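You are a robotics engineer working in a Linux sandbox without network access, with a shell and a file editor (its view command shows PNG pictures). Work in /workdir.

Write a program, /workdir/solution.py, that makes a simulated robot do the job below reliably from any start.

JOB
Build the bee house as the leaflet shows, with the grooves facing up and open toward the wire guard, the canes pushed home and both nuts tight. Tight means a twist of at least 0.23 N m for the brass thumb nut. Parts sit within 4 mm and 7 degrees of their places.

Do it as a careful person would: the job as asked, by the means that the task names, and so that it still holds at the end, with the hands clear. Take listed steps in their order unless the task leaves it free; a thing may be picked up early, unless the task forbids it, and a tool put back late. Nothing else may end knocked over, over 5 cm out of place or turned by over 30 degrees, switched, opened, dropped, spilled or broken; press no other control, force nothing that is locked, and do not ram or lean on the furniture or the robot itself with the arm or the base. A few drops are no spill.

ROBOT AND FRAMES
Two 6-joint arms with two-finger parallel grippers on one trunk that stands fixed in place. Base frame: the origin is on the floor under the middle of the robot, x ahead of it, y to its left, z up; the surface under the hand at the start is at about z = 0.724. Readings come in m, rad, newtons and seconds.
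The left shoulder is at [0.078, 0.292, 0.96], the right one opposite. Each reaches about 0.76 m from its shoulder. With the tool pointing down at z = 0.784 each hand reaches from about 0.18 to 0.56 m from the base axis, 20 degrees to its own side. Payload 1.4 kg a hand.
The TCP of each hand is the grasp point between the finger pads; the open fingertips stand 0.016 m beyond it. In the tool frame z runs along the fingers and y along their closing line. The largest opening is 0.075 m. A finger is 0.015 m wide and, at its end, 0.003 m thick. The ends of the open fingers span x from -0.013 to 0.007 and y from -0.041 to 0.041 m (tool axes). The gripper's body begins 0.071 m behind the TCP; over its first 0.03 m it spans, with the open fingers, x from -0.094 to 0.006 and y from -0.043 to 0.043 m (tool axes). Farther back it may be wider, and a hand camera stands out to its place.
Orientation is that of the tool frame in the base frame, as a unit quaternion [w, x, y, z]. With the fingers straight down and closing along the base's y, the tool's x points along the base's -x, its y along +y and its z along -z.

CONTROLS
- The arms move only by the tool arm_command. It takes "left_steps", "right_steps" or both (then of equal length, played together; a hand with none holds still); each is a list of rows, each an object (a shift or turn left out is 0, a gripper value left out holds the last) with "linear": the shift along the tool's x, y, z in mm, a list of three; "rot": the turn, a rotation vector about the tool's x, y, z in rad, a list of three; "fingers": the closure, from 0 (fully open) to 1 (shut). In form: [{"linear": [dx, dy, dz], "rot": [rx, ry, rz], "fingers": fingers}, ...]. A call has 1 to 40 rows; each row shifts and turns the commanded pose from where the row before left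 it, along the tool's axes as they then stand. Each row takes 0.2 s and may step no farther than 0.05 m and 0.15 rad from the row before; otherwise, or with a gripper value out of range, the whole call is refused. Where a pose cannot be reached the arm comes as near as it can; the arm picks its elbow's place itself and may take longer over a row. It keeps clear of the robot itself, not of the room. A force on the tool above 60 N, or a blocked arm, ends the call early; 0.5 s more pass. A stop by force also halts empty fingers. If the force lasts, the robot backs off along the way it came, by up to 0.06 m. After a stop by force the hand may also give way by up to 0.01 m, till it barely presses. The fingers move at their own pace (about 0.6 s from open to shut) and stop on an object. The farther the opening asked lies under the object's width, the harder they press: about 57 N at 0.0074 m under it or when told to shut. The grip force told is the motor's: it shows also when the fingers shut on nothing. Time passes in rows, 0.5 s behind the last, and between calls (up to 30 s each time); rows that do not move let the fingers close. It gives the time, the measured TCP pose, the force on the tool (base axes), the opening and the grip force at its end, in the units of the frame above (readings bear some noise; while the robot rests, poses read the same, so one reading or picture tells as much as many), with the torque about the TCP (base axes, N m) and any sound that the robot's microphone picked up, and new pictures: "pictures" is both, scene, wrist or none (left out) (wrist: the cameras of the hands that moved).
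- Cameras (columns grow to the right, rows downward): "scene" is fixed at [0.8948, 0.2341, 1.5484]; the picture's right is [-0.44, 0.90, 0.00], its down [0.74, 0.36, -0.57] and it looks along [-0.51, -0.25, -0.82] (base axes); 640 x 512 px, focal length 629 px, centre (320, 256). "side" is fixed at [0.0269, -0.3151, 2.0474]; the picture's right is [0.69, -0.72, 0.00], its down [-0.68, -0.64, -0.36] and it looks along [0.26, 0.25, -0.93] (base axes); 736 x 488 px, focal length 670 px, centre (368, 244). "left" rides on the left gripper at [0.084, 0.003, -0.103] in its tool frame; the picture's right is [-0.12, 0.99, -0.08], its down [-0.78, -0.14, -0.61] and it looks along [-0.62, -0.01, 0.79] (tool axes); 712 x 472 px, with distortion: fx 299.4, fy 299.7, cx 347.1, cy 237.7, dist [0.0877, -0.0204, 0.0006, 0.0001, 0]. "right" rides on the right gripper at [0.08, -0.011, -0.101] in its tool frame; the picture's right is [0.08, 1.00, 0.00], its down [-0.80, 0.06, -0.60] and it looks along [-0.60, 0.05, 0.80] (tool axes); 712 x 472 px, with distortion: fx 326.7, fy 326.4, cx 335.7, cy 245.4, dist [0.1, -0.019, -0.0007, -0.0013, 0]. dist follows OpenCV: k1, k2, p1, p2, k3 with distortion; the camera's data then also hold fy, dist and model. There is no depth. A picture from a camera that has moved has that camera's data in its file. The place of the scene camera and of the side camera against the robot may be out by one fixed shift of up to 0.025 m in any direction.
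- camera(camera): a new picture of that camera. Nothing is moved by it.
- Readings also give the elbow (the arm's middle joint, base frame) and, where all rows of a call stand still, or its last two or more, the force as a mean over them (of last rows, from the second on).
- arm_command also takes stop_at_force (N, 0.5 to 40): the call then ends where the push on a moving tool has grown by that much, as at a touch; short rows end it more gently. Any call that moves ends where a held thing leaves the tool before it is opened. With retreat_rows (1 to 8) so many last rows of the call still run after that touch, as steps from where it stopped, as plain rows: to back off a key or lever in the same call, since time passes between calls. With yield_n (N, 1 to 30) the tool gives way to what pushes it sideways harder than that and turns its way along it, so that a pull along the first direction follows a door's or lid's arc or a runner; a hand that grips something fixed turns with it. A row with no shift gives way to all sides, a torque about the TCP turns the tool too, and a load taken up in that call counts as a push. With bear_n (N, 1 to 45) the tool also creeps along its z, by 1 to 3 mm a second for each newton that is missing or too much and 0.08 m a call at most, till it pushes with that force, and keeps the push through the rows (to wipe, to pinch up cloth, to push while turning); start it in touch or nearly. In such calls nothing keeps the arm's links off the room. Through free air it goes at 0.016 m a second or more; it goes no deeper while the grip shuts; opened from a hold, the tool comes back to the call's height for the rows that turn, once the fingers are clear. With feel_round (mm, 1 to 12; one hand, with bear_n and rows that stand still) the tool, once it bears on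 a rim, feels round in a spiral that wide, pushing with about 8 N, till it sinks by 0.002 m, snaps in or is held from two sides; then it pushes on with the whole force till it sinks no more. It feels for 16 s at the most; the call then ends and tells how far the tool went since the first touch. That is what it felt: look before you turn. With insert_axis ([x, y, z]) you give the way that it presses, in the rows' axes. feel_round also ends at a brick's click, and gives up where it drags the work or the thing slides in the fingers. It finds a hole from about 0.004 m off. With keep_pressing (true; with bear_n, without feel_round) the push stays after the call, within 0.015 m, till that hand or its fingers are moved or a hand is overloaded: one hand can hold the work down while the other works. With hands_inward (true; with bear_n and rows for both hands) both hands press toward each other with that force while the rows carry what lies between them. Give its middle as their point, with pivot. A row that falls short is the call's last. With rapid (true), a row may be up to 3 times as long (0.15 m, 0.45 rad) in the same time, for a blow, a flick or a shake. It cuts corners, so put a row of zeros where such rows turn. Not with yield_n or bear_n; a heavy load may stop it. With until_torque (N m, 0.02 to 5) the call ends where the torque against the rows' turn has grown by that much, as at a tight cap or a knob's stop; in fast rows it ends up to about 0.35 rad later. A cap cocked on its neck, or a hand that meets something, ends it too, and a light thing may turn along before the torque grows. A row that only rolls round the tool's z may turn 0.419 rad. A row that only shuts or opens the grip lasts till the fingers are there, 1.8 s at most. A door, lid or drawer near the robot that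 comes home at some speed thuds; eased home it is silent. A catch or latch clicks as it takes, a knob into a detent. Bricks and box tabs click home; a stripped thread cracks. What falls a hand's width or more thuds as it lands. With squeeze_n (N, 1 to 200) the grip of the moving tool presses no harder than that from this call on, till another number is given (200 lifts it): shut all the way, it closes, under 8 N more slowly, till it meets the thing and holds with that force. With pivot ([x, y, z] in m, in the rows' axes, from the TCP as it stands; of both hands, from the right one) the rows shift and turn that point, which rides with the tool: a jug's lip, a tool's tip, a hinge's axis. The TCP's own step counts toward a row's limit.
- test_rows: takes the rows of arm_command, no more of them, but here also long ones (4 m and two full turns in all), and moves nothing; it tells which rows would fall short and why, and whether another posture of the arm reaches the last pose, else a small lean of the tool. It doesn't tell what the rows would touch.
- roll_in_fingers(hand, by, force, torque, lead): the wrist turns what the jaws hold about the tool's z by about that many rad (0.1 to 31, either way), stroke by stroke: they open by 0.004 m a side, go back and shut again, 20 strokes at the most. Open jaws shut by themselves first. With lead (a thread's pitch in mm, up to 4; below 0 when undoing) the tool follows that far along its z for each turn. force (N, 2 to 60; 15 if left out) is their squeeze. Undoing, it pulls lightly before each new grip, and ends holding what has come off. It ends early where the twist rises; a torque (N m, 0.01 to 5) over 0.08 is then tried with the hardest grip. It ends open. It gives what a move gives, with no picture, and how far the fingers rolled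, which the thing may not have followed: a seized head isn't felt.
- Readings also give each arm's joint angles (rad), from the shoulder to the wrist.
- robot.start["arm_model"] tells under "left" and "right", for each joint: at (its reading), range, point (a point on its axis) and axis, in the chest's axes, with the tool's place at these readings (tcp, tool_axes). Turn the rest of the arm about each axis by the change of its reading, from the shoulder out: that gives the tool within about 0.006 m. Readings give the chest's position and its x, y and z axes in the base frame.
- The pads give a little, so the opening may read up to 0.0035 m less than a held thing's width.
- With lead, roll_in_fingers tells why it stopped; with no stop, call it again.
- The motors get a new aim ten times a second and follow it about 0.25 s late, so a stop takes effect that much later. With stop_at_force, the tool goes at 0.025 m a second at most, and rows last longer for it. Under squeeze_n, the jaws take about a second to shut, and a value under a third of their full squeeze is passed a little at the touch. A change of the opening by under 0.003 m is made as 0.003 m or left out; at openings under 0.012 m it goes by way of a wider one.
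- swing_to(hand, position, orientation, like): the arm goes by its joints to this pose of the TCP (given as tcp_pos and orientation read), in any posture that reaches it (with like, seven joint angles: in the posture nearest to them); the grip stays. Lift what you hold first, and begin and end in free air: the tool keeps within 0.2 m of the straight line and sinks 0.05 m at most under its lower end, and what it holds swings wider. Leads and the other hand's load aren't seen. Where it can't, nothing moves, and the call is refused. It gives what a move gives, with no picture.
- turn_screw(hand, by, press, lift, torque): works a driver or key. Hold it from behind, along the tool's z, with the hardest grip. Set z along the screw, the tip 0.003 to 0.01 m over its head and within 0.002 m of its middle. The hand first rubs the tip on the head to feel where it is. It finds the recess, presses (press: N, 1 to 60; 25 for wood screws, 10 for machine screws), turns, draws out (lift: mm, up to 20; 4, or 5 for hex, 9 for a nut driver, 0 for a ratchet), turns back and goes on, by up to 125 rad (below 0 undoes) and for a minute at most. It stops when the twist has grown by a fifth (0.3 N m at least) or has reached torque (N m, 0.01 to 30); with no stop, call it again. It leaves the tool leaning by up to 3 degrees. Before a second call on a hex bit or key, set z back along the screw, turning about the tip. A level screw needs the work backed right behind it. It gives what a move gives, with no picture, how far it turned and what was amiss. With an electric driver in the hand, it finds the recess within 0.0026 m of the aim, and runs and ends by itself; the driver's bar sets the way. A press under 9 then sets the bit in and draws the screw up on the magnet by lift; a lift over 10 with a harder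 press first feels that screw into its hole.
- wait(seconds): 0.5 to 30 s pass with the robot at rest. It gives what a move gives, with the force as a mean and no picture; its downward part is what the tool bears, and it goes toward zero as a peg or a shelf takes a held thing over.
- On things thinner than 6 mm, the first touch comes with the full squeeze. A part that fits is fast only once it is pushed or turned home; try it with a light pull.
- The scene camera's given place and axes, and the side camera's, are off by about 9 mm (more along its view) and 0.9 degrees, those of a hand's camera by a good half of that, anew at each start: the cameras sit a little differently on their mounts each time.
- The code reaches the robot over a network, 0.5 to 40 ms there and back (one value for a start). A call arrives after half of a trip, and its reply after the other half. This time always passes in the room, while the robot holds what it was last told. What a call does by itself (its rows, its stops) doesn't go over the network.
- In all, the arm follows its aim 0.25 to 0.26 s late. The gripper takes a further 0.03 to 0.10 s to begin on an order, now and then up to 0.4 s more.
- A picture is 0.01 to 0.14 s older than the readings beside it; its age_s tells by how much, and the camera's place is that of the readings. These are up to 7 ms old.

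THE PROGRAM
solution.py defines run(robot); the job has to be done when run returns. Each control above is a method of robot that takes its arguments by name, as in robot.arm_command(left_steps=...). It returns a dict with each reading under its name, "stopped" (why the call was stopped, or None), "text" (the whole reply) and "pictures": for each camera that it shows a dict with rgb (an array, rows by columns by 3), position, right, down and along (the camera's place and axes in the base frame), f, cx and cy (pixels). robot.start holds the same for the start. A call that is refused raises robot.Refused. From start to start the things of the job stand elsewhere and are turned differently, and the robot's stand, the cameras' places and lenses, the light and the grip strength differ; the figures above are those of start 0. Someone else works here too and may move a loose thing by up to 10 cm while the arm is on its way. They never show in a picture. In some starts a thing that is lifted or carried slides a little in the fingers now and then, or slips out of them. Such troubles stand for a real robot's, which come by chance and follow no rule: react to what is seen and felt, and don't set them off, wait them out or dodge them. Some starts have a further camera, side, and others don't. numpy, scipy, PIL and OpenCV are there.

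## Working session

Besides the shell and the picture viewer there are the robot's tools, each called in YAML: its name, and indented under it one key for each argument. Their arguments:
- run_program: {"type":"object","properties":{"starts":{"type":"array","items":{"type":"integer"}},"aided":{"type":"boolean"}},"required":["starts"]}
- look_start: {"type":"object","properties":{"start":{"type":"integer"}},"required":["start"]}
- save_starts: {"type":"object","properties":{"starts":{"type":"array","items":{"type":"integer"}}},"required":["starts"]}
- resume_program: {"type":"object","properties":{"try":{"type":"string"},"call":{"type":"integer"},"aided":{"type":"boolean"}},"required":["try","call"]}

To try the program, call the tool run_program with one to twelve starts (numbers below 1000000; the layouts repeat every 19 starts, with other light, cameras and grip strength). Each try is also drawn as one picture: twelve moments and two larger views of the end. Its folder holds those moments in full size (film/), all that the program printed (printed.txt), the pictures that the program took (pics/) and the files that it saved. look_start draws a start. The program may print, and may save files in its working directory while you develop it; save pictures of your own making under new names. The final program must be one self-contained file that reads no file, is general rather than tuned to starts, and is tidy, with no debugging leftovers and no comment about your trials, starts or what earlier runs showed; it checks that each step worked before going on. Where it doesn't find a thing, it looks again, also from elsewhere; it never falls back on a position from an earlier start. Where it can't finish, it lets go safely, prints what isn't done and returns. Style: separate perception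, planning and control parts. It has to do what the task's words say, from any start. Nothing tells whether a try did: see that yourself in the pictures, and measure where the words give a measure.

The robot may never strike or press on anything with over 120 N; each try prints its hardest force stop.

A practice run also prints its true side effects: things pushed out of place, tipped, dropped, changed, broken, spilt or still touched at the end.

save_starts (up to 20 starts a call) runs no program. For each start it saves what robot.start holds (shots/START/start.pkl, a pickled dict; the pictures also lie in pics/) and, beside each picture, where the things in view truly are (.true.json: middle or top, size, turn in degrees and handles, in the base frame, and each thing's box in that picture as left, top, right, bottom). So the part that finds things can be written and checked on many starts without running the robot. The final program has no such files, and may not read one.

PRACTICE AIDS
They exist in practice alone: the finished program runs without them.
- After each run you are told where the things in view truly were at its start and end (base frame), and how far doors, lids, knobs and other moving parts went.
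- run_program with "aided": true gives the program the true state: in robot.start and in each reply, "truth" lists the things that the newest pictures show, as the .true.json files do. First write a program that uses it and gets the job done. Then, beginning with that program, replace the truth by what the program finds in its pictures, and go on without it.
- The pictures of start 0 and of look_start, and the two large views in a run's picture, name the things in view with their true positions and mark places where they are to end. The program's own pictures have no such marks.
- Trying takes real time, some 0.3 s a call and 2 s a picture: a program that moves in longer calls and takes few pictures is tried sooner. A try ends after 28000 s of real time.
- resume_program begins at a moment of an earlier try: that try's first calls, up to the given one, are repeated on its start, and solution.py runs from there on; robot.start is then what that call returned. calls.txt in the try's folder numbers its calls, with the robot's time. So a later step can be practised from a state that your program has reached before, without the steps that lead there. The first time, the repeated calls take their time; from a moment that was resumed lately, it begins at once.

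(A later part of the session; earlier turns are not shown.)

```bash
cd /workdir && sed -n 331,447p src/70_job*; cat src/40_room*
```

```text
            twists.append(hand.torque)
            trace("   turned", firm, done, hand.torque, hand.force)
        hand.glide(hand.pose)
        hand.set_width(GRASPS[NUT].width + 11, squeeze_n=200)
        if not held:
            raise Setback("the grasp of the nut failed")
        return max(twists) * firm, done

    def tighten(self, nut):
        """Runs a nut down with a light grip, then turns it firmly until the wrist feels enough twist."""
        hand, stroke = self.planner.sweep(nut)
        self.park(self.planner.other(hand))
        self.travel(hand, shift(*nut.pose[:3, 3] + 40 * Z) @ stroke[0], GRASPS[NUT].opening, picture=True)
        self.check_house([hand])
        hand.glide(shift(*nut.pose[:3, 3] + 25 * Z) @ stroke[0], shift(*nut.pose[:3, 3]) @ stroke[0], picture=True)
        slips = 0
        for turns in np.arange(0, 12, len(stroke) / 50):
            self.check_house([hand], {nut: ON_THREAD})
            gap, tools = nut.local[2, 3] - WALL_TOP - ROOF.level, shift(*nut.pose[:3, 3]) @ stroke
            trace("  nut", hand.side, len(stroke), gap, (hand.pose - tools[0])[:3, 3], coordinates(self.floor.pose)[[0, 1, 3]])
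            largest, done = self.turn(hand, tools, firm=gap < 1.0 or turns > 7.5)
            slips += largest > 0.8 * self.TIGHT
            if largest >= self.TIGHT or slips == 2:
                hand.glide(shift(z=45) @ hand.pose)
                return
            hand.play(hand.joints_for(tools[done::-1]), picture=True)
        raise Setback("the nut does not get tight")

    def take_next(self, goals):
        """Takes up a part for one of these goals, or first brings it within reach or sight."""
        cost, _, part, hand, grasp = self.planner.choose(goals)
        trace("PLAN", part.shape.name, hand.side, cost, coordinates(part.pose)[[0, 1, 3]], coordinates(grasp @ DOWN)[[0, 3, 4]])
        risk = self.planner.taking(hand, part, part.pose, grasp[None])[0] if cost < np.inf else cost
        if risk > 7 and part.shape in (PALE_TRAY, DARK_TRAY, BLOCK, ROOF):
            effort, slider, touch, move = self.planner.slide(part)
            if effort < risk:
                trace("slide", risk, effort, slider.side, move[:2, 3], coordinates(part.pose @ touch @ DOWN))
                self.slide(slider, part, touch, move)
                return
        if cost == np.inf:
            raise Setback(f"the {part.shape.name} is out of reach")
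        self.pick(hand, part, grasp)

    def advance(self, goals):
        """Reaches one of these goals and takes it off the list."""
        for _ in range(12):
            for goal in goals:
                if goal.part:
                    self.seat(goal)
                    return goals.remove(goal)
            hand = next((hand for hand in self.hands if hand.held), None)
            if not hand:
                self.take_next(goals)
                continue
            goal, spot = self.planner.destination(hand, goals)
            if spot is None:
                self.fit(hand, goal)
            else:
                self.put_down(hand, spot)
        raise Setback(f"no grasp suits the {goals[0].shape.name}")

    def take_stock(self):
        """Searches for what has slipped out of a hand or has not been seen yet."""
        for hand in self.hands:
            if hand.held and not GRASPS[hand.held.shape].holds(hand.width):
                part, hand.held = hand.held, None
                part.attach(None)
                self.find_again(part)
        while missing := self.room.missing():
            self.search(missing[0])

    def persist(self, task, *arguments):
        """Carries out a task, trying it again after a setback."""
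        for self.planner.setbacks in range(self.PATIENCE + 1):
            save(self)
            self.take_stock()
            try:
                return task(*arguments)
            except (Setback, self.robot.Refused) as setback:
                trace("SETBACK", setback)
                if self.planner.setbacks == self.PATIENCE:
                    raise Setback(setback) from None

    def build(self):
        for goals in filter(None, self.steps):
            if goals[0].shape in WORK_PLACES:
                self.persist(self.bring_floor_near, WORK_PLACES[goals[0].shape])
            while goals:
                self.persist(self.advance, goals)
        nuts = self.room.all(NUT)
        for nut in nuts + nuts[:1]:
            self.persist(self.tighten, nut)

    def withdraw(self):
        """Sets down what the hands still hold and takes them clear."""
        for hand in self.hands:
            with contextlib.suppress(Setback):
                if hand.held:
                    self.put_down(hand, self.planner.resting_place(hand))
            with contextlib.suppress(Setback):
                if hand.held:
                    hand.glide(shift(z=self.room.table - hand.held.solids[..., 2].min()) @ hand.pose, stop_at_force=6)
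            with contextlib.suppress(Setback):
                if hand.held:
                    self.let_go(hand, None, GRASPS[hand.held.shape].opening, shift(z=60) @ hand.pose)
                self.park(hand)


def run(robot):
    builder = Builder(robot)
    try:
        builder.build()
        print("The bee house is built and both nuts are tight.")
    except Setback as setback:
        left = [f"fitting a {goal.shape.name}" for goals in builder.steps for goal in goals] + ["tightening the nuts"]
        print(f"Stopped because {setback}. Not done: {', '.join(dict.fromkeys(left))}.")
    builder.withdraw()


# =============================================================================
# Perception: the things on the table
# =============================================================================

KIT = {FLOOR: 1, LOADED_RACK: 1, STAND: 1, ROOF: 1, PALE_TRAY: 3, BLOCK: 2, DARK_TRAY: 3, CANE: 4, NUT: 2}
PROOF = {PALE_TRAY: 0.6, DARK_TRAY: 0.55, BLOCK: 0.5, CANE: 0.55, STAND: 0.6}
LOOK_ALIKE = {PALE_TRAY: DARK_TRAY, DARK_TRAY: PALE_TRAY}
# How far a thing may be from where it is thought to be (mm and degrees, in its own frame).
IN_HAND, NUT_IN_HAND = (2.5, 1.2, 2, 0.7, 3, 1), (1.5, 1.5, 2, 0.1, 0.1, 0.1)
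IN_SLOT, IN_SEAT = (0.7, 0.4, 0.5, 1.5, 0.4, 0.4), (0.5, 0.5, 0.5, 0.7, 0.7, 0.7)
ON_TABLE, ON_THREAD = (1.5, 1.5, 0.4, 0.2, 0.2, 1), (0.3, 0.3, 1.5, 0, 0, 0)
NUDGED, PUSHED, CAMERA_DRIFT = (3, 3, 0, 0, 0, 2), (8, 8, 0, 0, 0, 7), (3, 3, 3, 0.5, 0.5, 0.5)


def view_worth(part, view, hiders):
    """How much of a part a view shows, and how closely."""
    edges = visible_edges(part, view, hiders)
    return np.sum(edges["length"] * edges["weight"] * (200 / norm(edges["point"] - view.eye)) ** 1.5)


def brightness(part, view):
    """How bright a part's middle line is against the whole picture."""
    line = transform(part.pose, np.outer(np.linspace(-0.9, 0.9, 21), X * part.shape.bounds[1, 0]))
    return np.median(sample(view.colours, view.project(line))[:, 0]) / np.median(view.colours[view.clear > 0, 0])


def bore_evidence(block, view, hiders):
    """How strongly a view tells that a block's bores are in its front end rather than in its back."""
    evidence = 0.0
    for end in (-1, 1):
        grid = [(51 * end, y + dy, BORE_Z + dz) for y in (-BORE_Y, 0, BORE_Y) for dy in (-2, 0, 2) for dz in (0, 2, 4)]
        points = transform(block.pose, grid)
        sight = view.eye - points[13]
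        size = 12 * view.focal * end * dot(sight, block.pose[:3, 0]) / dot(sight, sight)
        if size > 4 and view.shows(points, hiders).all():
            left, middle, right = sample(view.colours, view.project(points))[:, 0].reshape(3, -1).mean(1) + 5
            evidence -= end * min(size - 3, 9) * np.clip((0.8 - max(left, right) / middle) / 0.12, -1, 1)
    return evidence


def mesh_evidence(wall, views, hiders):
    """How much fine detail the views show on a wall's faces."""
    details = [np.zeros(1)]
    for view in views:
        side = np.sign(transform(inverse(wall.pose), view.eye)[1])
        points = transform(wall.pose, [(x, 4 * side, z) for x in range(-56, 57, 4) for z in range(30, 77, 3)])
        shown = view.shows(points, hiders) & (np.abs(unit(view.eye - points) @ wall.pose[:3, 1]) > 0.2)
        details.append(norm(sample(edge_field(view.colours), view.project(points))[shown, :2]))
    return np.concatenate(details).mean()


class Room:
    """The table's height, the parts on it and the obstacles round them."""

    LOW, HIGH = np.array([120.0, -680.0]), np.array([840.0, 560.0])

    def __init__(self, views):
        self.table, self.parts, self.sightings = 720.0, [], {}
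        calibration = Calibration(views)
        for shape in (FLOOR, LOADED_RACK, STAND, ROOF, PALE_TRAY, BLOCK, DARK_TRAY):
            self.detect(shape, views, KIT[shape])
            self.table = np.median([part.pose[2, 3] for part in self.parts] or [self.table])
        lying = [part for part in self.parts if part.shape is not STAND]
        if len(lying) >= 3:
            calibration.level([(part.pose[:3, 3], self.sightings[part]) for part in lying])
            self.table = calibration.table
        for part in self.parts:
            x, y, _, yaw = coordinates(part.pose)[:4]
            part.pose = pose(x, y, self.table, yaw)
            Fit([part], self.sightings[part], self.parts, {part: (3, 3, 1, 0.2, 0.2, 2)}, (3, 2, 1, 0.5))
        for shape in (CANE, NUT):
            self.detect(shape, views, KIT[shape])
        self.resolve(self.parts, views)
        if self.all(CANE):
            middle = np.mean([cane.middle for cane in self.all(CANE)], 0)
            self.parts.append(Part(CANE_RACK, pose(*middle[:2], self.table, coordinates(self.all(CANE)[0].pose)[3])))
        self.clutter = self.columns(calibration.points[np.bincount(calibration.point_of, calibration.misfit < 1) >= 3])

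    def all(self, shape):
        return [part for part in self.parts if part.shape is shape]

    def loose(self, shape):
        return [part for part in self.all(shape) if part.parent not in self.all(FLOOR)]

    def family(self, part):
        return [other for other in self.parts if part in (other, other.parent)]

    def missing(self):
        """The shapes of which the kit has more than the room."""
        shapes = [LOADED_RACK if part.shape is WALL_RACK else part.shape for part in self.parts] + [STAND]
        return [shape for shape, count in KIT.items() if shapes.count(shape) < count]

    def hiders(self, part):
        return face_planes(solids_of(self.parts, part))

    def resolve(self, parts, views):
        """Reads from the views what the outlines of newly found parts leave open."""
        for part in list(parts):
            if part.shape is BLOCK:
                self.orient(part, views)
            elif part.shape is LOADED_RACK:
                self.unload(part, views)

    def orient(self, block, views):
        """Turns a block's model round if the views so far show its bores at the other end."""
        block.direction_proof += sum(bore_evidence(block, view, self.hiders(block)) for view in views)
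        if block.direction_proof < 0:
            block.local, block.direction_proof = block.local @ BLOCK.half_turn, -block.direction_proof

    def unload(self, rack, views):
        """Splits the loaded rack into the rack and its five walls."""
        rack.shape = WALL_RACK
        walls = [Part(shape, rack.pose @ shift(0, y, RACK_BOTTOM))
                 for y, shape in zip(RACK_SLOTS, itertools.cycle((SHORT_WALL, LONG_WALL)))]
        self.parts += walls
        for wall in walls:
            wall.attach(rack)
        trace("mesh", np.array([mesh_evidence(wall, views, self.hiders(wall)) for wall in walls[1::2]]))
        max(walls[1::2], key=lambda wall: mesh_evidence(wall, views, self.hiders(wall))).shape = GUARD

    def columns(self, points):
        """Solids under the points that stand above the table and belong to no known part."""
        above = (points[:, 2] > self.table + 25) & (points[:, 2] < self.table + 400) & (points[:, 0] > 200)
        points = points[above & ~np.any([part.covers(points, 12) for part in self.parts], 0) & (points[:, 0] < 900)]
        points = points[(norm(points[:, None] - points) < 60).sum(1) >= 3]
        cells = np.round(points[:, :2] / [30, 120])
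        groups = [points[(cells == cell).all(1)] for cell in np.unique(cells, axis=0)]
        return np.reshape([corners((*group.min(0)[:2] - (3, 30), self.table), group.max(0) + (40, 30, 10))
                           for group in groups], (-1, 8, 3))

    def detect(self, shape, views, count, low=LOW, high=HIGH):
        """Searches the views for so many more parts of a shape; they join the room."""
        height = self.table + (CANE_HEIGHT - 2 if shape is CANE else 0)
        known = [part for part in self.parts if part.shape is not CANE_RACK]
        hiders, qualities, tries = face_planes(solids_of(known)), {}, 0
        for x, y, yaw, _ in EdgeMap(views, height + shape.level, low, high).search(shape):
            sure = [part for part, quality in qualities.items() if quality > 0.68]
            if len(sure) == count or tries > 2 * count + 3:
                break
            guess = Part(shape, pose(x, y, height, yaw))
            if not guess.overlaps(known + sure):
                best = sorted(views, key=lambda view: -view_worth(guess, view, hiders))[:5]
                quality, part = self.identify(guess, best)
                tries += 1
                if shape is CANE:
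                    quality *= min(1.0, brightness(part, best[0]) / 1.15) ** 2
                if part.shape is shape and quality > PROOF.get(shape, 0.42):
                    qualities[part], self.sightings[part] = quality, best
        found = []
        for part in sorted(qualities, key=qualities.get, reverse=True):
            if len(found) < count and not part.overlaps(found):
                found.append(part)
        self.parts += found
        trace("detect", shape.name, len(found), np.array(sorted(qualities.values())[::-1]))
        return found

    def identify(self, guess, views):
        """The best fit near a guess, also turned round or of the shape that looks alike, with its quality."""
        shapes = [guess.shape] + ([LOOK_ALIKE[guess.shape]] if guess.shape in LOOK_ALIKE else [])
        turns = [np.eye(4)] + [guess.shape.half_turn] * (guess.shape.symmetry == 1 and guess.shape not in (BLOCK, STAND))
        parts = [Part(shape, guess.pose @ turn) for shape in shapes for turn in turns]
        fits = [Fit([part], views, self.parts, {part: (5, 5, 4, 0.6, 0.6, 3)}, (5, 3, 2, 1, 0.5)) for part in parts]
        return max(((fit.quality(part), part) for fit, part in zip(fits, parts)), key=lambda pair: pair[0])

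    def looseness(self, part):
        if part.parent in self.parts:
            return IN_SLOT if part.shape in WALLS else IN_SEAT
        if part.parent:
            return NUT_IN_HAND if part.shape is NUT else IN_HAND
        return ON_TABLE

    def observe(self, views, doubts):
        """Brings fresh views and the parts in them into agreement; some parts may be farther off, by their doubts."""
        held = [part for part in self.parts if part.parent in views]
        resting = [part for part in self.parts if part.parent in (None, *self.parts) and part.shape is not CANE_RACK]
        shown = []
        for view in views:
            worth = {part: view_worth(part, view, self.hiders(part)) for part in resting}
            best = [part for part in sorted(worth, key=worth.get, reverse=True)[:7] if worth[part] > 25]
            if best:
                seek(view, best, [view], self.parts, (3.5, 3.5, 3.5, 0, 0, 0))
            shown += best
        doubts = {part: self.looseness(part) for part in held} | doubts
        for part, spreads in doubts.items():
            seek(part, [part] + [child for child in shown if child.parent is part], views, self.parts, spreads)
        parts = list(dict.fromkeys([*doubts, *shown]))
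        parents = [part.parent for part in parts if part.parent in self.parts]
        spreads = {part: np.maximum(self.looseness(part), np.divide(doubts.get(part, 0), 2)) for part in parts + parents}
        fit = Fit(parts, views, self.parts, spreads | dict.fromkeys(views, CAMERA_DRIFT), (2.5, 1.5, 1, 0.5, 0.5))
        for block in self.loose(BLOCK):
            if block in parts and fit.quality(block) > 0.6:
                self.orient(block, views)
        return fit
```

```bash
cd /workdir && cat src/50_planning*
```

```text
# =============================================================================
# Planning: the leaflet's steps, grasps and free paths
# =============================================================================

OPEN = 75.0
# Where the house should stand (x, y, yaw) so that the hands reach it from the step with this part on.
WORK_PLACES = {CANE: (422.0, -25.0, 0.0), SHORT_WALL: (385.0, -10.0, 0.0)}
WORK_SPREAD = np.array([[14.0, 0, 0], [0, 60, 6], [0, 0, 7]])


class Setback(Exception):
    """A step did not work out; it may be tried again."""


@dataclass(eq=False)
class Goal:
    """A part's seat in the floor's frame and the way out of it.

    Along that way lie the gates, where the part has to find a hole or a rod, the distance from
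    which it is clear of the house, and the slack within which it may be let go. Far out, the way
    may bow to the front or back.
    """

    shape: Shape
    seat: np.ndarray
    way_out: np.ndarray
    gates: tuple
    clear: float
    slack: float
    bow: float = 0.0
    part: Part = None

    def at(self, distance):
        return shift(self.bow * (distance / self.clear) ** 3) @ shift(*np.multiply.outer(self.way_out, distance)) @ self.seat

    @property
    def gap(self):
        """How far the worse end of the part is out of its seat."""
        return (transform(self.part.local - self.seat, self.shape.bounds * X) @ self.way_out).max()


def leaflet_steps():
    """The steps of the leaflet; the goals within one step may be reached in any order."""
    def layer(shape, y, level):
        height = DECK + 16 * level
        return Goal(shape, pose(0, y, height), Z, (ROD_TOP - height, DOWEL_TOP - height), ROD_TOP - height + 16, 18)

    def cane(y):
        return Goal(CANE, pose(BORE_DEPTH - 100, y, STACK_TOP - BORE_Z), -X, (BORE_DEPTH,), BORE_DEPTH + 16, 62)

    def wall(shape, x, y, yaw):
        return Goal(shape, pose(x, y, DECK - SLOT_DEPTH, yaw), Z, (SLOT_DEPTH,), 104, 7, 9 * np.sign(x))

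    def on_rods(shape, x, y, height, slack):
        return Goal(shape, pose(x, y, height), Z, (ROD_TOP - height,), ROD_TOP - height + 16, slack)

    return [*([layer(PALE_TRAY, ROD_Y, level), layer(DARK_TRAY, -ROD_Y, level)] for level in range(3)),
            [layer(BLOCK, y, 3) for y in (ROD_Y, -ROD_Y)],
            [cane(y + offset) for y in (-ROD_Y, ROD_Y) for offset in (-BORE_Y, BORE_Y)],
            [wall(SHORT_WALL, 0, y, 0) for y in (0, SIDE_SLOT, -SIDE_SLOT)],
            [wall(LONG_WALL, BACK_SLOT, 0, 90), wall(GUARD, FRONT_SLOT, 0, 90)],
            [on_rods(ROOF, 0, 0, WALL_TOP, 4)],
            [on_rods(NUT, ROD_X, y, THREAD_TOP, 0) for y in (ROD_Y, -ROD_Y)]]


def entry(goal, gate, forward, attempt):
    """Poses, one for each row, that take a part through a gate; `forward` points from the wrist to the part.

    The part sways from side to side, and it starts short of its place, because it slides away from
    the wrist when it is held up. A wall goes corner first, slides to the slot's end and is levelled.
    """
    search = 0.8 * max(attempt - 1, 0) ** 0.6 * np.array([np.cos(2.4 * attempt), np.sin(2.4 * attempt)])
    count = np.arange(39 if goal.shape in (CANE, *WALLS) else 14 if attempt else 5)
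    sway = np.sin(count * np.pi / 2)

    def phases(*values):
        return np.interp(count / count[-1], (0, 0.53, 0.68, 0.92, 1), values)

    if goal.shape is CANE:
        return (shift(0, phases(1, 1, 0.7, 0.2, 0) * (search[0] + 2.5 * sway), phases(1, 0.7, 0.2, 0, 0) * (search[1] + 2.5))
                @ goal.at(gate - phases(-3, 6, 9, 13, 14)))
    if goal.shape in WALLS:
        end = np.sign(forward[0]) * goal.shape.bounds[1, 0]
        corner = pose(end + np.sign(end) * phases(-12, -12, 7, 5, 0), phases(1, 1, 0.3, 0.5, 0) * (search[0] + 5 * sway),
                      tilt=phases(1, 1, 1, 0, 0) * -380 / end)
        return goal.at(gate - phases(-3, 8, 7, 7, 7)) @ corner @ shift(-end)
    aside = 0.6 * np.r_[search, 0] + np.outer(min(attempt, 1) * phases(1, 1, 1, 0.3, 0) * sway, np.cross(2.5 * Z, forward))
    return goal.at(gate - phases(-2, 2, 3.5, 6, 7)) @ pose(*(aside - 0.4 * forward).T)


class Grasps:
    """Tool poses in a part's frame, each with a cost; the part's width there, and how wide to open for it."""

    def __init__(self, width, opening, places, yaws=(0, 180), tilts=(-30, -15, 0, 10, 20, 30, 40, 50)):
        self.width, self.opening = width, opening
        rows = [(*place, yaw, tilt) for place in places for yaw in yaws for tilt in tilts]
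        x, y, lowest, cost, yaw, self.tilts = np.array(rows, float).T
        turn = pose(yaw=yaw, tilt=self.tilts) @ DOWN
        pad = rotate(turn, [0, 0, 9])
        tip = rotate(turn, [[-8, 0, 16], [5.5, 0, 16]])[..., 2].min(-1)
        self.tools = shift(x - pad[:, 0], y - pad[:, 1], lowest - tip) @ turn
        self.costs = cost + (np.abs(self.tilts - 10) / 35) ** 3

    def holds(self, width):
        return -4.5 < width - self.width < 2.5


def places_along(xs, lowest, unbalance):
    return [(x, 0, lowest, (x / unbalance) ** 2) for x in sorted({side * x for x in xs for side in (-1, 1)})]


GRASPS = {
    PALE_TRAY: Grasps(45, 58, places_along((0, 18, 36), 3.5, 25)),
    DARK_TRAY: Grasps(45, 58, places_along((0, 18, 36), 3.5, 25)),
    BLOCK: Grasps(45, 58, places_along((0, 18, 36), 6, 25)),
    CANE: Grasps(12, 26, [(x, 0, -5.5, 3 * (abs(x) < 20)) for x in (-42, -10, 10, 42)]),
    SHORT_WALL: Grasps(8, 22, places_along((0, 18, 36), 78, 22)),
    LONG_WALL: Grasps(8, 22, places_along((0, 20, 40), 81, 22)),
    GUARD: Grasps(8, 22, places_along((0, 20, 40), 78, 22)),
    ROOF: Grasps(17.2, 36, [(x - 5, 0, 14.5, (x / 18) ** 2) for x in (-30, -15, 0, 15, 30)]),
    NUT: Grasps(23.6, 40, [(0, 0, 13.5, 0)], range(0, 360, 15), (-30, -15, 0, 20, 40, 50, 55)),
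    FLOOR: Grasps(45, 53, [(x, y, z, z / 12 - 5) for x in (-36, 36) for y in (-ROD_Y, ROD_Y) for z in (60, 76)]),
}


def alike_turns(shape):
    """The turns about its z that leave a shape as it was."""
    return pose(yaw=np.arange(0, 360, 360 / shape.symmetry if shape.symmetry else 30))


def placed(frames, solids):
    return transform(frames, solids.reshape(-1, 3)).reshape(frames.shape[:-1] + solids.shape)


def gaps(moving, fixed, most=16.0):
    """For each set of moving solids its least distance from the fixed ones, by separating axes."""
    result = np.full(len(moving), most)
    fixed_low, fixed_high = fixed.min(1) - most, fixed.max(1) + most
    normals, sides = face_planes(fixed)[..., :3], fixed[:, [1, 2, 4]] - fixed[:, :1]
    for start in range(0, len(moving), 300):
        some = moving[start:start + 300]
        near = ((some.min(2)[:, :, None] < fixed_high) & (some.max(2)[:, :, None] > fixed_low)).all(-1)
        number, solid, other = np.nonzero(near)
        own = some[number, solid]
        ridges = own[:, [1, 3, 5, 7, 2, 4]] - own[:, [0, 2, 4, 6, 0, 0]]
        crossed = np.cross(ridges[:, :, None], sides[other, None]).reshape(-1, 18, 3)
        axes = np.concatenate([face_planes(own)[..., :3], normals[other], unit(crossed + 1e-4 * Z)], 1)
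        mine, theirs = own @ axes.mT, fixed[other] @ axes.mT
        apart = np.maximum(mine.min(1) - theirs.max(1), theirs.min(1) - mine.max(1)).max(1)
        np.minimum.at(result, start + number, apart)
    return result


def arm_solids(arm, joints, tools, width, load=NO_SOLIDS):
    """The solids of an arm from its elbow on, with a load that is given in the tool frame."""
    links, camera = arm.links(joints), transform(arm.mount(), CAMERA_SOLID)
    return np.concatenate([placed(tools, np.concatenate([gripper_solids(width), WRIST_SOLIDS, [camera], load]))]
                          + [placed(links[link], solid[None]) for link, solid in LINK_SOLIDS.items()], -3)


def blindness(arm, tools):
    """For each tool pose a cost that rises as the chest hides the fingers' surroundings from the camera."""
    eye, spot = (transform(tools, point) - CHEST_SOLID[7] for point in (arm.mount()[:3, 3], 20 * X + 16 * Z))
    above = (eye[..., 0] < 0) & (np.abs(eye[..., 1] + CHEST_SOLID[7, 1]) < CHEST_SOLID[7, 1])
    return above * np.maximum(np.cross(unit(spot - eye), unit(eye * [1, 0, 1]))[..., 1], 0) * 40


def risks(arm, tools, width, obstacles, load=NO_SOLIDS):
    """For each tool pose a cost that rises near joint limits and obstacles, and is infinite beyond them."""
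    flat = tools.reshape(-1, 4, 4)
    result = np.full(len(flat), np.inf)
    near = np.flatnonzero(arm.margin(arm.nominal_joints(flat)) > -0.08)
    joints = arm.joints(flat[near])
    margin = arm.margin(joints)
    near, joints, margin = near[margin > 0], joints[margin > 0], margin[margin > 0]
    gap = gaps(arm_solids(arm, joints, flat[near], width, load), obstacles)
    result[near] = np.where(gap > -1.5, 6 * np.exp(-margin / 0.1) + 12 * np.exp(-gap.clip(-2) / 2.2), np.inf)
    return result.reshape(tools.shape[:-1]) + blindness(arm, tools)


class Planner:
    """Chooses hands, grasps, resting places, viewpoints and paths from what is known of the room."""

    REGRASP, ARM_BERTH = 7.0, 45.0

    def __init__(self, room, hands):
        self.room, self.hands = room, hands
        self.chance, self.setbacks = np.random.default_rng(0), 0
        self.ground = ConvexHull(np.concatenate([part.edges["point"][:, :2] for part in room.parts])).equations
        self.homes = {hand: self.home(hand) for hand in hands}

    def home(self, hand):
        """A pose at which a hand is clear of the room and out of the other hand's way."""
        x, y, z, tilt = np.array(list(itertools.product((170, 230, 290), (200, 270, 340), (990, 1060), (-30, -15, 0)))).T
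        tools = pose(x, -hand.arm.sign * y, z, tilt=tilt) @ DOWN
        gap = gaps(arm_solids(hand.arm, hand.arm.joints(tools), tools, OPEN), self.obstacles(), 40.0)
        return tools[np.argmin(risks(hand.arm, tools, OPEN, self.obstacles()) + (x - y) / 60 - gap / 5)]

    def obstacles(self, *left_out):
        table = corners((100, -900, 600), (1200, 900, self.room.table - 5))
        return np.concatenate([solids_of(self.room.parts, *left_out), self.room.clutter, SHOULDER_SOLIDS, [CHEST_SOLID, table]])

    def inland(self, points):
        """How far points lie within the ground on which the parts were found, which is surely table."""
        return -(points[..., :2] @ self.ground[:, :2].T + self.ground[:, 2]).max(-1)

    def taking(self, hand, part, frames, tools):
        """The risk of each grasp for the part lying at each of these poses."""
        grips = frames[..., None, :, :] @ tools
        opening, obstacles = GRASPS[part.shape].opening, self.obstacles(part)
        result = risks(hand.arm, grips, opening, obstacles)
        free = np.isfinite(result)
        result[free] = np.maximum(result[free], risks(hand.arm, shift(z=40) @ grips[free], opening, obstacles))
        return result

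    def fitting(self, hand, part, goal, tools):
        """The risk of each grasp for fitting the part, for each of its alike turns."""
        floor, = self.room.all(FLOOR)
        distances = np.array([goal.clear, (goal.clear + goal.slack) / 2, goal.slack, goal.slack / 2, 0])
        frames = floor.pose @ goal.at(distances)[:, None] @ alike_turns(goal.shape)
        width = GRASPS[goal.shape].width + (0 if goal.shape in WALLS else 7)
        risk = risks(hand.arm, frames[:, :, None] @ tools, width, self.obstacles(part))
        result = np.maximum(risk[:2].max(0), (risk[0] + risk[2]) * 0.7) + np.minimum(risk[3:], 3).mean(0) * 0.4
        return np.where((goal.shape is NUT) & (tools[:, 2, 2] > -0.992), np.inf, result)

    def free_spots(self, part, count=90):
        """Some poses at which a part can rest on the table, well apart from the others."""
        x, y, yaw = self.chance.uniform((200, -420, 0), (560, 420, 360), (4000, 3)).T
        frames = pose(x, y, self.room.table - part.shape.bounds[0, 2], yaw)
        solids = placed(frames, part.shape.solids[:1])
        free = (self.inland(solids).min((1, 2)) > -12) & (self.inland(frames[:, :3, 3]) > 20) & (part.shape not in WALLS)
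        free[free] = gaps(solids[free], self.obstacles(part)[:-1]) > 11
        order = np.argsort(np.abs(y[free]) * self.chance.random(free.sum()) ** 2)
        return frames[free][order[:count]]

    def free_slots(self):
        rack, = self.room.all(WALL_RACK)
        taken = np.array([wall.local[1, 3] for wall in self.room.parts if wall.parent is rack])
        return np.array([rack.pose @ pose(0, y, RACK_BOTTOM, yaw) for y in RACK_SLOTS for yaw in (0, 180)
                         if (np.abs(taken - y) > 10).all()])

    def stopovers(self, part, goal):
        """Resting places for a change of grasp, the cost of each grasp there, and the cost from there to the goal."""
        grasps, spots = GRASPS[part.shape], self.free_spots(part)
        there = np.stack([self.taking(hand, part, spots, grasps.tools) for hand in self.hands], 1)
        final = np.array([self.fitting(hand, part, goal, grasps.tools).min(0) for hand in self.hands])
        onward = (there + final + grasps.costs).min((1, 2)) + self.REGRASP
        by_another = (there + onward[:, None, None]).min(0, initial=np.inf)
        return spots, there, np.minimum(onward, (there + by_another + grasps.costs).min((1, 2)) + self.REGRASP)

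    def choose(self, goals):
        """The cheapest next move toward one of the goals: (cost, goal, part, hand, grasp); setbacks vary the choice."""
        options = []
        for goal in goals:
            grasps = GRASPS[goal.shape]
            for part in self.room.loose(goal.shape):
                first = np.array([self.taking(hand, part, part.pose, grasps.tools) for hand in self.hands])
                first += self.setbacks * self.chance.random(first.shape)
                final = np.array([self.fitting(hand, part, goal, grasps.tools).min(0) for hand in self.hands])
                options.append([first + grasps.costs + final, first + grasps.costs, goal, part])
        if not options:
            raise Setback(f"a {goals[0].shape.name} is missing")
        for option in sorted(options, key=lambda option: option[1].min()):
            direct, first, goal, part = option
            if min(other[0].min() for other in options) > first.min() + self.REGRASP + 3:
                _, there, onward = self.stopovers(part, goal)
                option[0] = np.minimum(direct, first + (there + onward[:, None, None]).min(0, initial=np.inf))
        costs, _, goal, part = min(options, key=lambda option: option[0].min())
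        side, number = np.unravel_index(costs.argmin(), costs.shape)
        return costs.min(), goal, part, self.hands[side], GRASPS[part.shape].tools[number]

    def destination(self, hand, goals):
        """The goal that suits the part in a hand best, and where to put it down first if it needs a new grasp."""
        part, grasp = hand.held, inverse(hand.held.local)[None]
        options = [(self.fitting(hand, part, goal, grasp).min() + 4 * self.setbacks * self.chance.random(), goal, None)
                   for goal in goals if goal.shape is part.shape]
        for _, goal, _ in list(options):
            if min(option[0] for option in options) > self.REGRASP:
                spots, _, onward = self.stopovers(part, goal)
                costs = self.taking(hand, part, spots, grasp)[:, 0] + np.minimum(onward, 100)
                options += [(cost, goal, spot) for cost, spot in zip(costs, spots)]
        cost, goal, spot = min(options, key=lambda option: option[0])
        if cost == np.inf:
            raise Setback(f"the {part.shape.name} can neither be fitted nor put down")
        return goal, spot

    def resting_place(self, hand):
        spots = self.free_slots() if hand.held.shape in WALLS else self.free_spots(hand.held)
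        costs = self.taking(hand, hand.held, spots, inverse(hand.held.local)[None])
        if costs.min(initial=np.inf) == np.inf:
            raise Setback(f"there is no room to put the {hand.held.shape.name} down")
        return spots[costs.argmin()]

    def release_distance(self, hand, goal):
        """How near to its seat a hand can bring its part and still open."""
        floor, = self.room.all(FLOOR)
        distances = np.arange(goal.slack + 1.0)
        tools = floor.pose @ goal.at(distances) @ inverse(hand.held.local)
        solids = arm_solids(hand.arm, hand.arm.joints(tools), tools, GRASPS[goal.shape].width + 7)
        return distances[gaps(solids, self.obstacles(hand.held)) > 2].min(initial=goal.slack)

    def slide(self, part):
        """How to slide a flat part to where it is easier to take: (cost, hand, pose of the shut fingers, shift)."""
        grasps, obstacles = GRASPS[part.shape], self.obstacles(part)
        moves = self.chance.uniform((-220, -180), (100, 180), (1200, 2))
        ways = shift(*np.linspace(0, moves, 8).T) @ part.pose
        gap = gaps(placed(ways.reshape(-1, 4, 4), part.shape.solids), obstacles[:-1]).reshape(ways.shape[:2])
        free = (gap.min(1) > min(gap[0, 0] - 1, 6)) & (self.inland(ways[:, -1, :3, 3]) > 35)
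        moves, ends = shift(*moves[free][:70].T), ways[free][:70, -1]
        there = np.min([self.taking(hand, part, ends, grasps.tools) + grasps.costs for hand in self.hands], (0, 2))
        yaw, tilt = np.array(list(itertools.product(range(-150, 151, 15), (-15, 0, 15, 30, 45)))).T
        tools = pose(*part.middle[:2], part.solids[..., 2].max() + np.abs(tilt) / 15, yaw, tilt) @ DOWN @ shift(z=-16)
        along = np.linspace(moves, np.eye(4), 3, endpoint=False)[:, :, None] @ tools
        costs = np.array([risks(hand.arm, shift(z=np.array([[0], [30]])) @ tools, 0, obstacles).max(0) + np.abs(tilt) / 30
                          + risks(hand.arm, along, 0, obstacles).max(0) for hand in self.hands])
        costs += (there + norm(moves[:, :3, 3]) / 60)[:, None]
        if costs.min(initial=np.inf) == np.inf:
            return np.inf, None, None, None
        side, move, number = np.unravel_index(costs.argmin(), costs.shape)
        return costs.min(), self.hands[side], inverse(part.pose) @ tools[number], moves[move]

    def push(self, part, goal):
        """A hand that can push a part home, and the pose of its shut fingers in the part's frame."""
        low, high = part.shape.bounds
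        if part.shape is CANE:
            lean, yaw, tilt = np.array(list(itertools.product((15, 25), (-90, 90), (0, 20, 40)))).T
            tools, costs = pose(low[0] - 1, 0, -4, tilt=lean) @ pose(yaw=yaw, tilt=tilt), lean / 10
        else:
            x, yaw, tilt = np.array(list(itertools.product((0, -38, 38), range(0, 360, 30), (0, 15, 30)))).T
            tools, costs = pose(x, 0, high[2] + tilt / 15, yaw, tilt), np.abs(x) / 15 + tilt / 20
        tools = tools @ DOWN @ shift(z=-16)
        frames = self.room.all(FLOOR)[0].pose @ goal.at(np.array([0, goal.slack + 10]))[:, None]
        risk = np.array([risks(hand.arm, frames @ tools, 0, self.obstacles(part)).max(0) for hand in self.hands])
        side, number = np.unravel_index((risk + costs).argmin(), risk.shape)
        if risk[side, number] == np.inf:
            raise Setback(f"the {part.shape.name} cannot be pushed home")
        return self.hands[side], tools[number]

    def floor_path(self, place):
        """Poses along which the floor can slide past the other things to near a work place, and where they end."""
        floor, = self.room.all(FLOOR)
        start = coordinates(floor.pose)[[0, 1, 3]]
        misses = self.chance.normal(size=(500, 3)) * self.chance.random((500, 1)) * 1.5
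        ends = place + misses @ WORK_SPREAD
        vias = start + self.chance.uniform((-220, -70, -25), (0, 70, 25), (500, 3)) * self.chance.random((500, 1)) ** 0.3
        turned = np.where(self.chance.random((500, 1)) < 0.5, vias, np.c_[vias[:, :2], ends[:, 2]])
        legs = [np.linspace(a, b, 12, axis=1) for a, b in itertools.pairwise([start + 0 * vias, vias, turned, ends])]
        ways = np.concatenate(legs, 1)
        frames = pose(ways[..., 0], ways[..., 1], floor.pose[2, 3], ways[..., 2])
        others = self.obstacles(*self.room.family(floor))[:-1]
        outline = corners(FLOOR.bounds[0], (*FLOOR.bounds[1, :2], DECK))[None]
        gap = gaps(placed(frames.reshape(-1, 4, 4), outline), others).reshape(ways.shape[:2])
        costs = (np.exp(-gap / 4).mean(1) * 10 + np.maximum(55 - self.inland(ways).min(1), 0) / 3
                 + norm(misses) ** 2 + norm(np.diff(ways, axis=1)).sum(1) / 80)
        trace("floor path", costs.min(), ways[costs.argmin(), [0, 11, 23, 35]], gap[costs.argmin()].min())
        return frames[costs.argmin()], ends[costs.argmin()]

    def stroke(self, frames):
        """The hand and the grasp that can take the floor farthest along some poses, and how many of them."""
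        floor, = self.room.all(FLOOR)
        grasps = GRASPS[FLOOR]
        risk = np.array([risks(hand.arm, floor.pose @ grasps.tools, grasps.opening, self.obstacles())
                         for hand in self.hands])
        others = self.obstacles(*self.room.family(floor))
        along = np.array([risks(hand.arm, frames[:, None] @ grasps.tools, grasps.opening, others) for hand in self.hands])
        costs = np.maximum.accumulate(along, 1) + (risk + grasps.costs)[:, None] - 0.6 * np.arange(len(frames))[:, None]
        side, last, number = np.unravel_index(costs.argmin(), costs.shape)
        if not np.isfinite(costs.min()):
            raise Setback("the house is out of reach")
        return self.hands[side], grasps.tools[number], last + 1

    def sweep(self, nut):
        """The hand that can turn a nut farthest in one stroke, and its poses relative to the nut's foot."""
        tools = pose(yaw=np.arange(192, -193, -8)) @ shift(z=28) @ DOWN
        strokes = []
        for hand in self.hands:
            risk = risks(hand.arm, shift(*nut.pose[:3, 3]) @ tools, GRASPS[NUT].opening,
                         self.obstacles(*self.room.family(nut.parent)))
            strokes += [(hand, tools[run]) for run in ndimage.find_objects(ndimage.label(risk < 4.5)[0])]
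        hand, tools = max(strokes, key=lambda stroke: len(stroke[1]), default=(None, []))
        if len(tools) < 4:
            raise Setback("no hand has room to turn the nut")
        return hand, tools

    def route(self, hand, tool, width):
        """Joint angles along a free way to a tool pose: up, across and down; None if there is none."""
        arm, obstacles = hand.arm, self.obstacles(hand.held)
        width, load = max(width, hand.width), hand.load

        def room_along(joints):
            if arm.margin(joints).min() < min(arm.margin(joints[0]), 0) - 0.06:
                return np.array([-np.inf])
            solids = arm_solids(arm, joints, arm.tool(joints), width, load)
            return np.minimum(gaps(solids, obstacles), self.berth(hand, solids))

        def exits(end, wanted, scatter):
            inward = unit((arm.base + (240, 60 * arm.sign, 0) - end[:3, 3]) * [1, 1, 0])
            for rise, back in itertools.product((0, 35, 70, 115, 170), (0, 50, 120)):
                for corner in (min(rise, 35) * Z, min(back, 50) * inward, rise * Z + min(back, 20) * inward):
                    offsets = [corner, back * inward + rise * Z] + self.chance.normal(0, scatter, (2, 3))
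                    middle, last = shift(*offsets.T) @ end
                    joints = arm.joints(np.concatenate([straight(end, middle), straight(middle, last, 20)]))
                    gap = room_along(joints)
                    if gap[-1] > wanted + 2 and gap.min() >= min(gap[0] - 1.5, wanted):
                        yield joints
                        break

        def length(joints):
            return np.abs(np.diff(joints, axis=0) * [2, 2, 2, 1, 1, 0.7]).max(1).sum()

        for wanted, scatter in ((8, 0), (4, 0), (3, 15), (2, 30)):
            ways = []
            for first, last in itertools.product(*(exits(end, wanted, scatter) for end in (arm.tool(hand.joints), tool))):
                between = np.linspace(first[-1], last[-1], int(length(np.array([first[-1], last[-1]])) / 0.07) + 2)
                ways.append((between, np.concatenate([first, between, last[::-1]])))
            for between, way in sorted(ways, key=lambda pair: length(pair[1])):
                gap = room_along(between)
                if gap.min() >= min(2 * wanted - 1, gap[0] - 0.5, gap[-1] - 0.5) > 0:
                    return way
        return None

    def other(self, hand):
        return self.hands[1 - self.hands.index(hand)]

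    def berth(self, hand, solids):
        """How much farther than the robot demands some solids of a hand are from the other arm."""
        return gaps(solids, self.other(hand).solids, self.ARM_BERTH + 45) - self.ARM_BERTH

    def viewpoints(self, hand, point, parts, height):
        """Tool poses above some height from which a hand's camera sees these parts round a point, the best first."""
        other, camera = self.other(hand), hand.arm.mount()
        yaw, tilt, reach = np.array(list(itertools.product(range(-140, 141, 20), (-30, -15, 0, 15, 30, 45),
                                                           (170, 230, 300, 400))), float).T
        turn = pose(yaw=yaw, tilt=tilt) @ DOWN
        tools = shift(*point) @ turn @ shift(*-transform(camera, np.outer(reach, unit(Z - 0.3 * Y))).T)
        joints = hand.arm.joints(tools)
        free = (hand.arm.margin(joints) > 0.12) & (tools[:, 2, 3] > self.room.table + height)
        free &= self.inland(tools[:, :3, 3]) > -70
        solids = arm_solids(hand.arm, joints[free], tools[free], OPEN, hand.load)
        free[free] = np.minimum(gaps(solids, self.obstacles(hand.held), 30.0), self.berth(hand, solids)) >= 30
        view = copy.copy(hand.view)
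        view.other_arm = face_planes(other.solids)
        hiders = [face_planes(solids_of(self.room.parts, part)) for part in parts]

        def worth(tool):
            view.pose = tool @ camera
            return np.prod([view_worth(part, view, planes) + 1 for part, planes in zip(parts, hiders)])

        return sorted(tools[free], key=worth, reverse=True)
```

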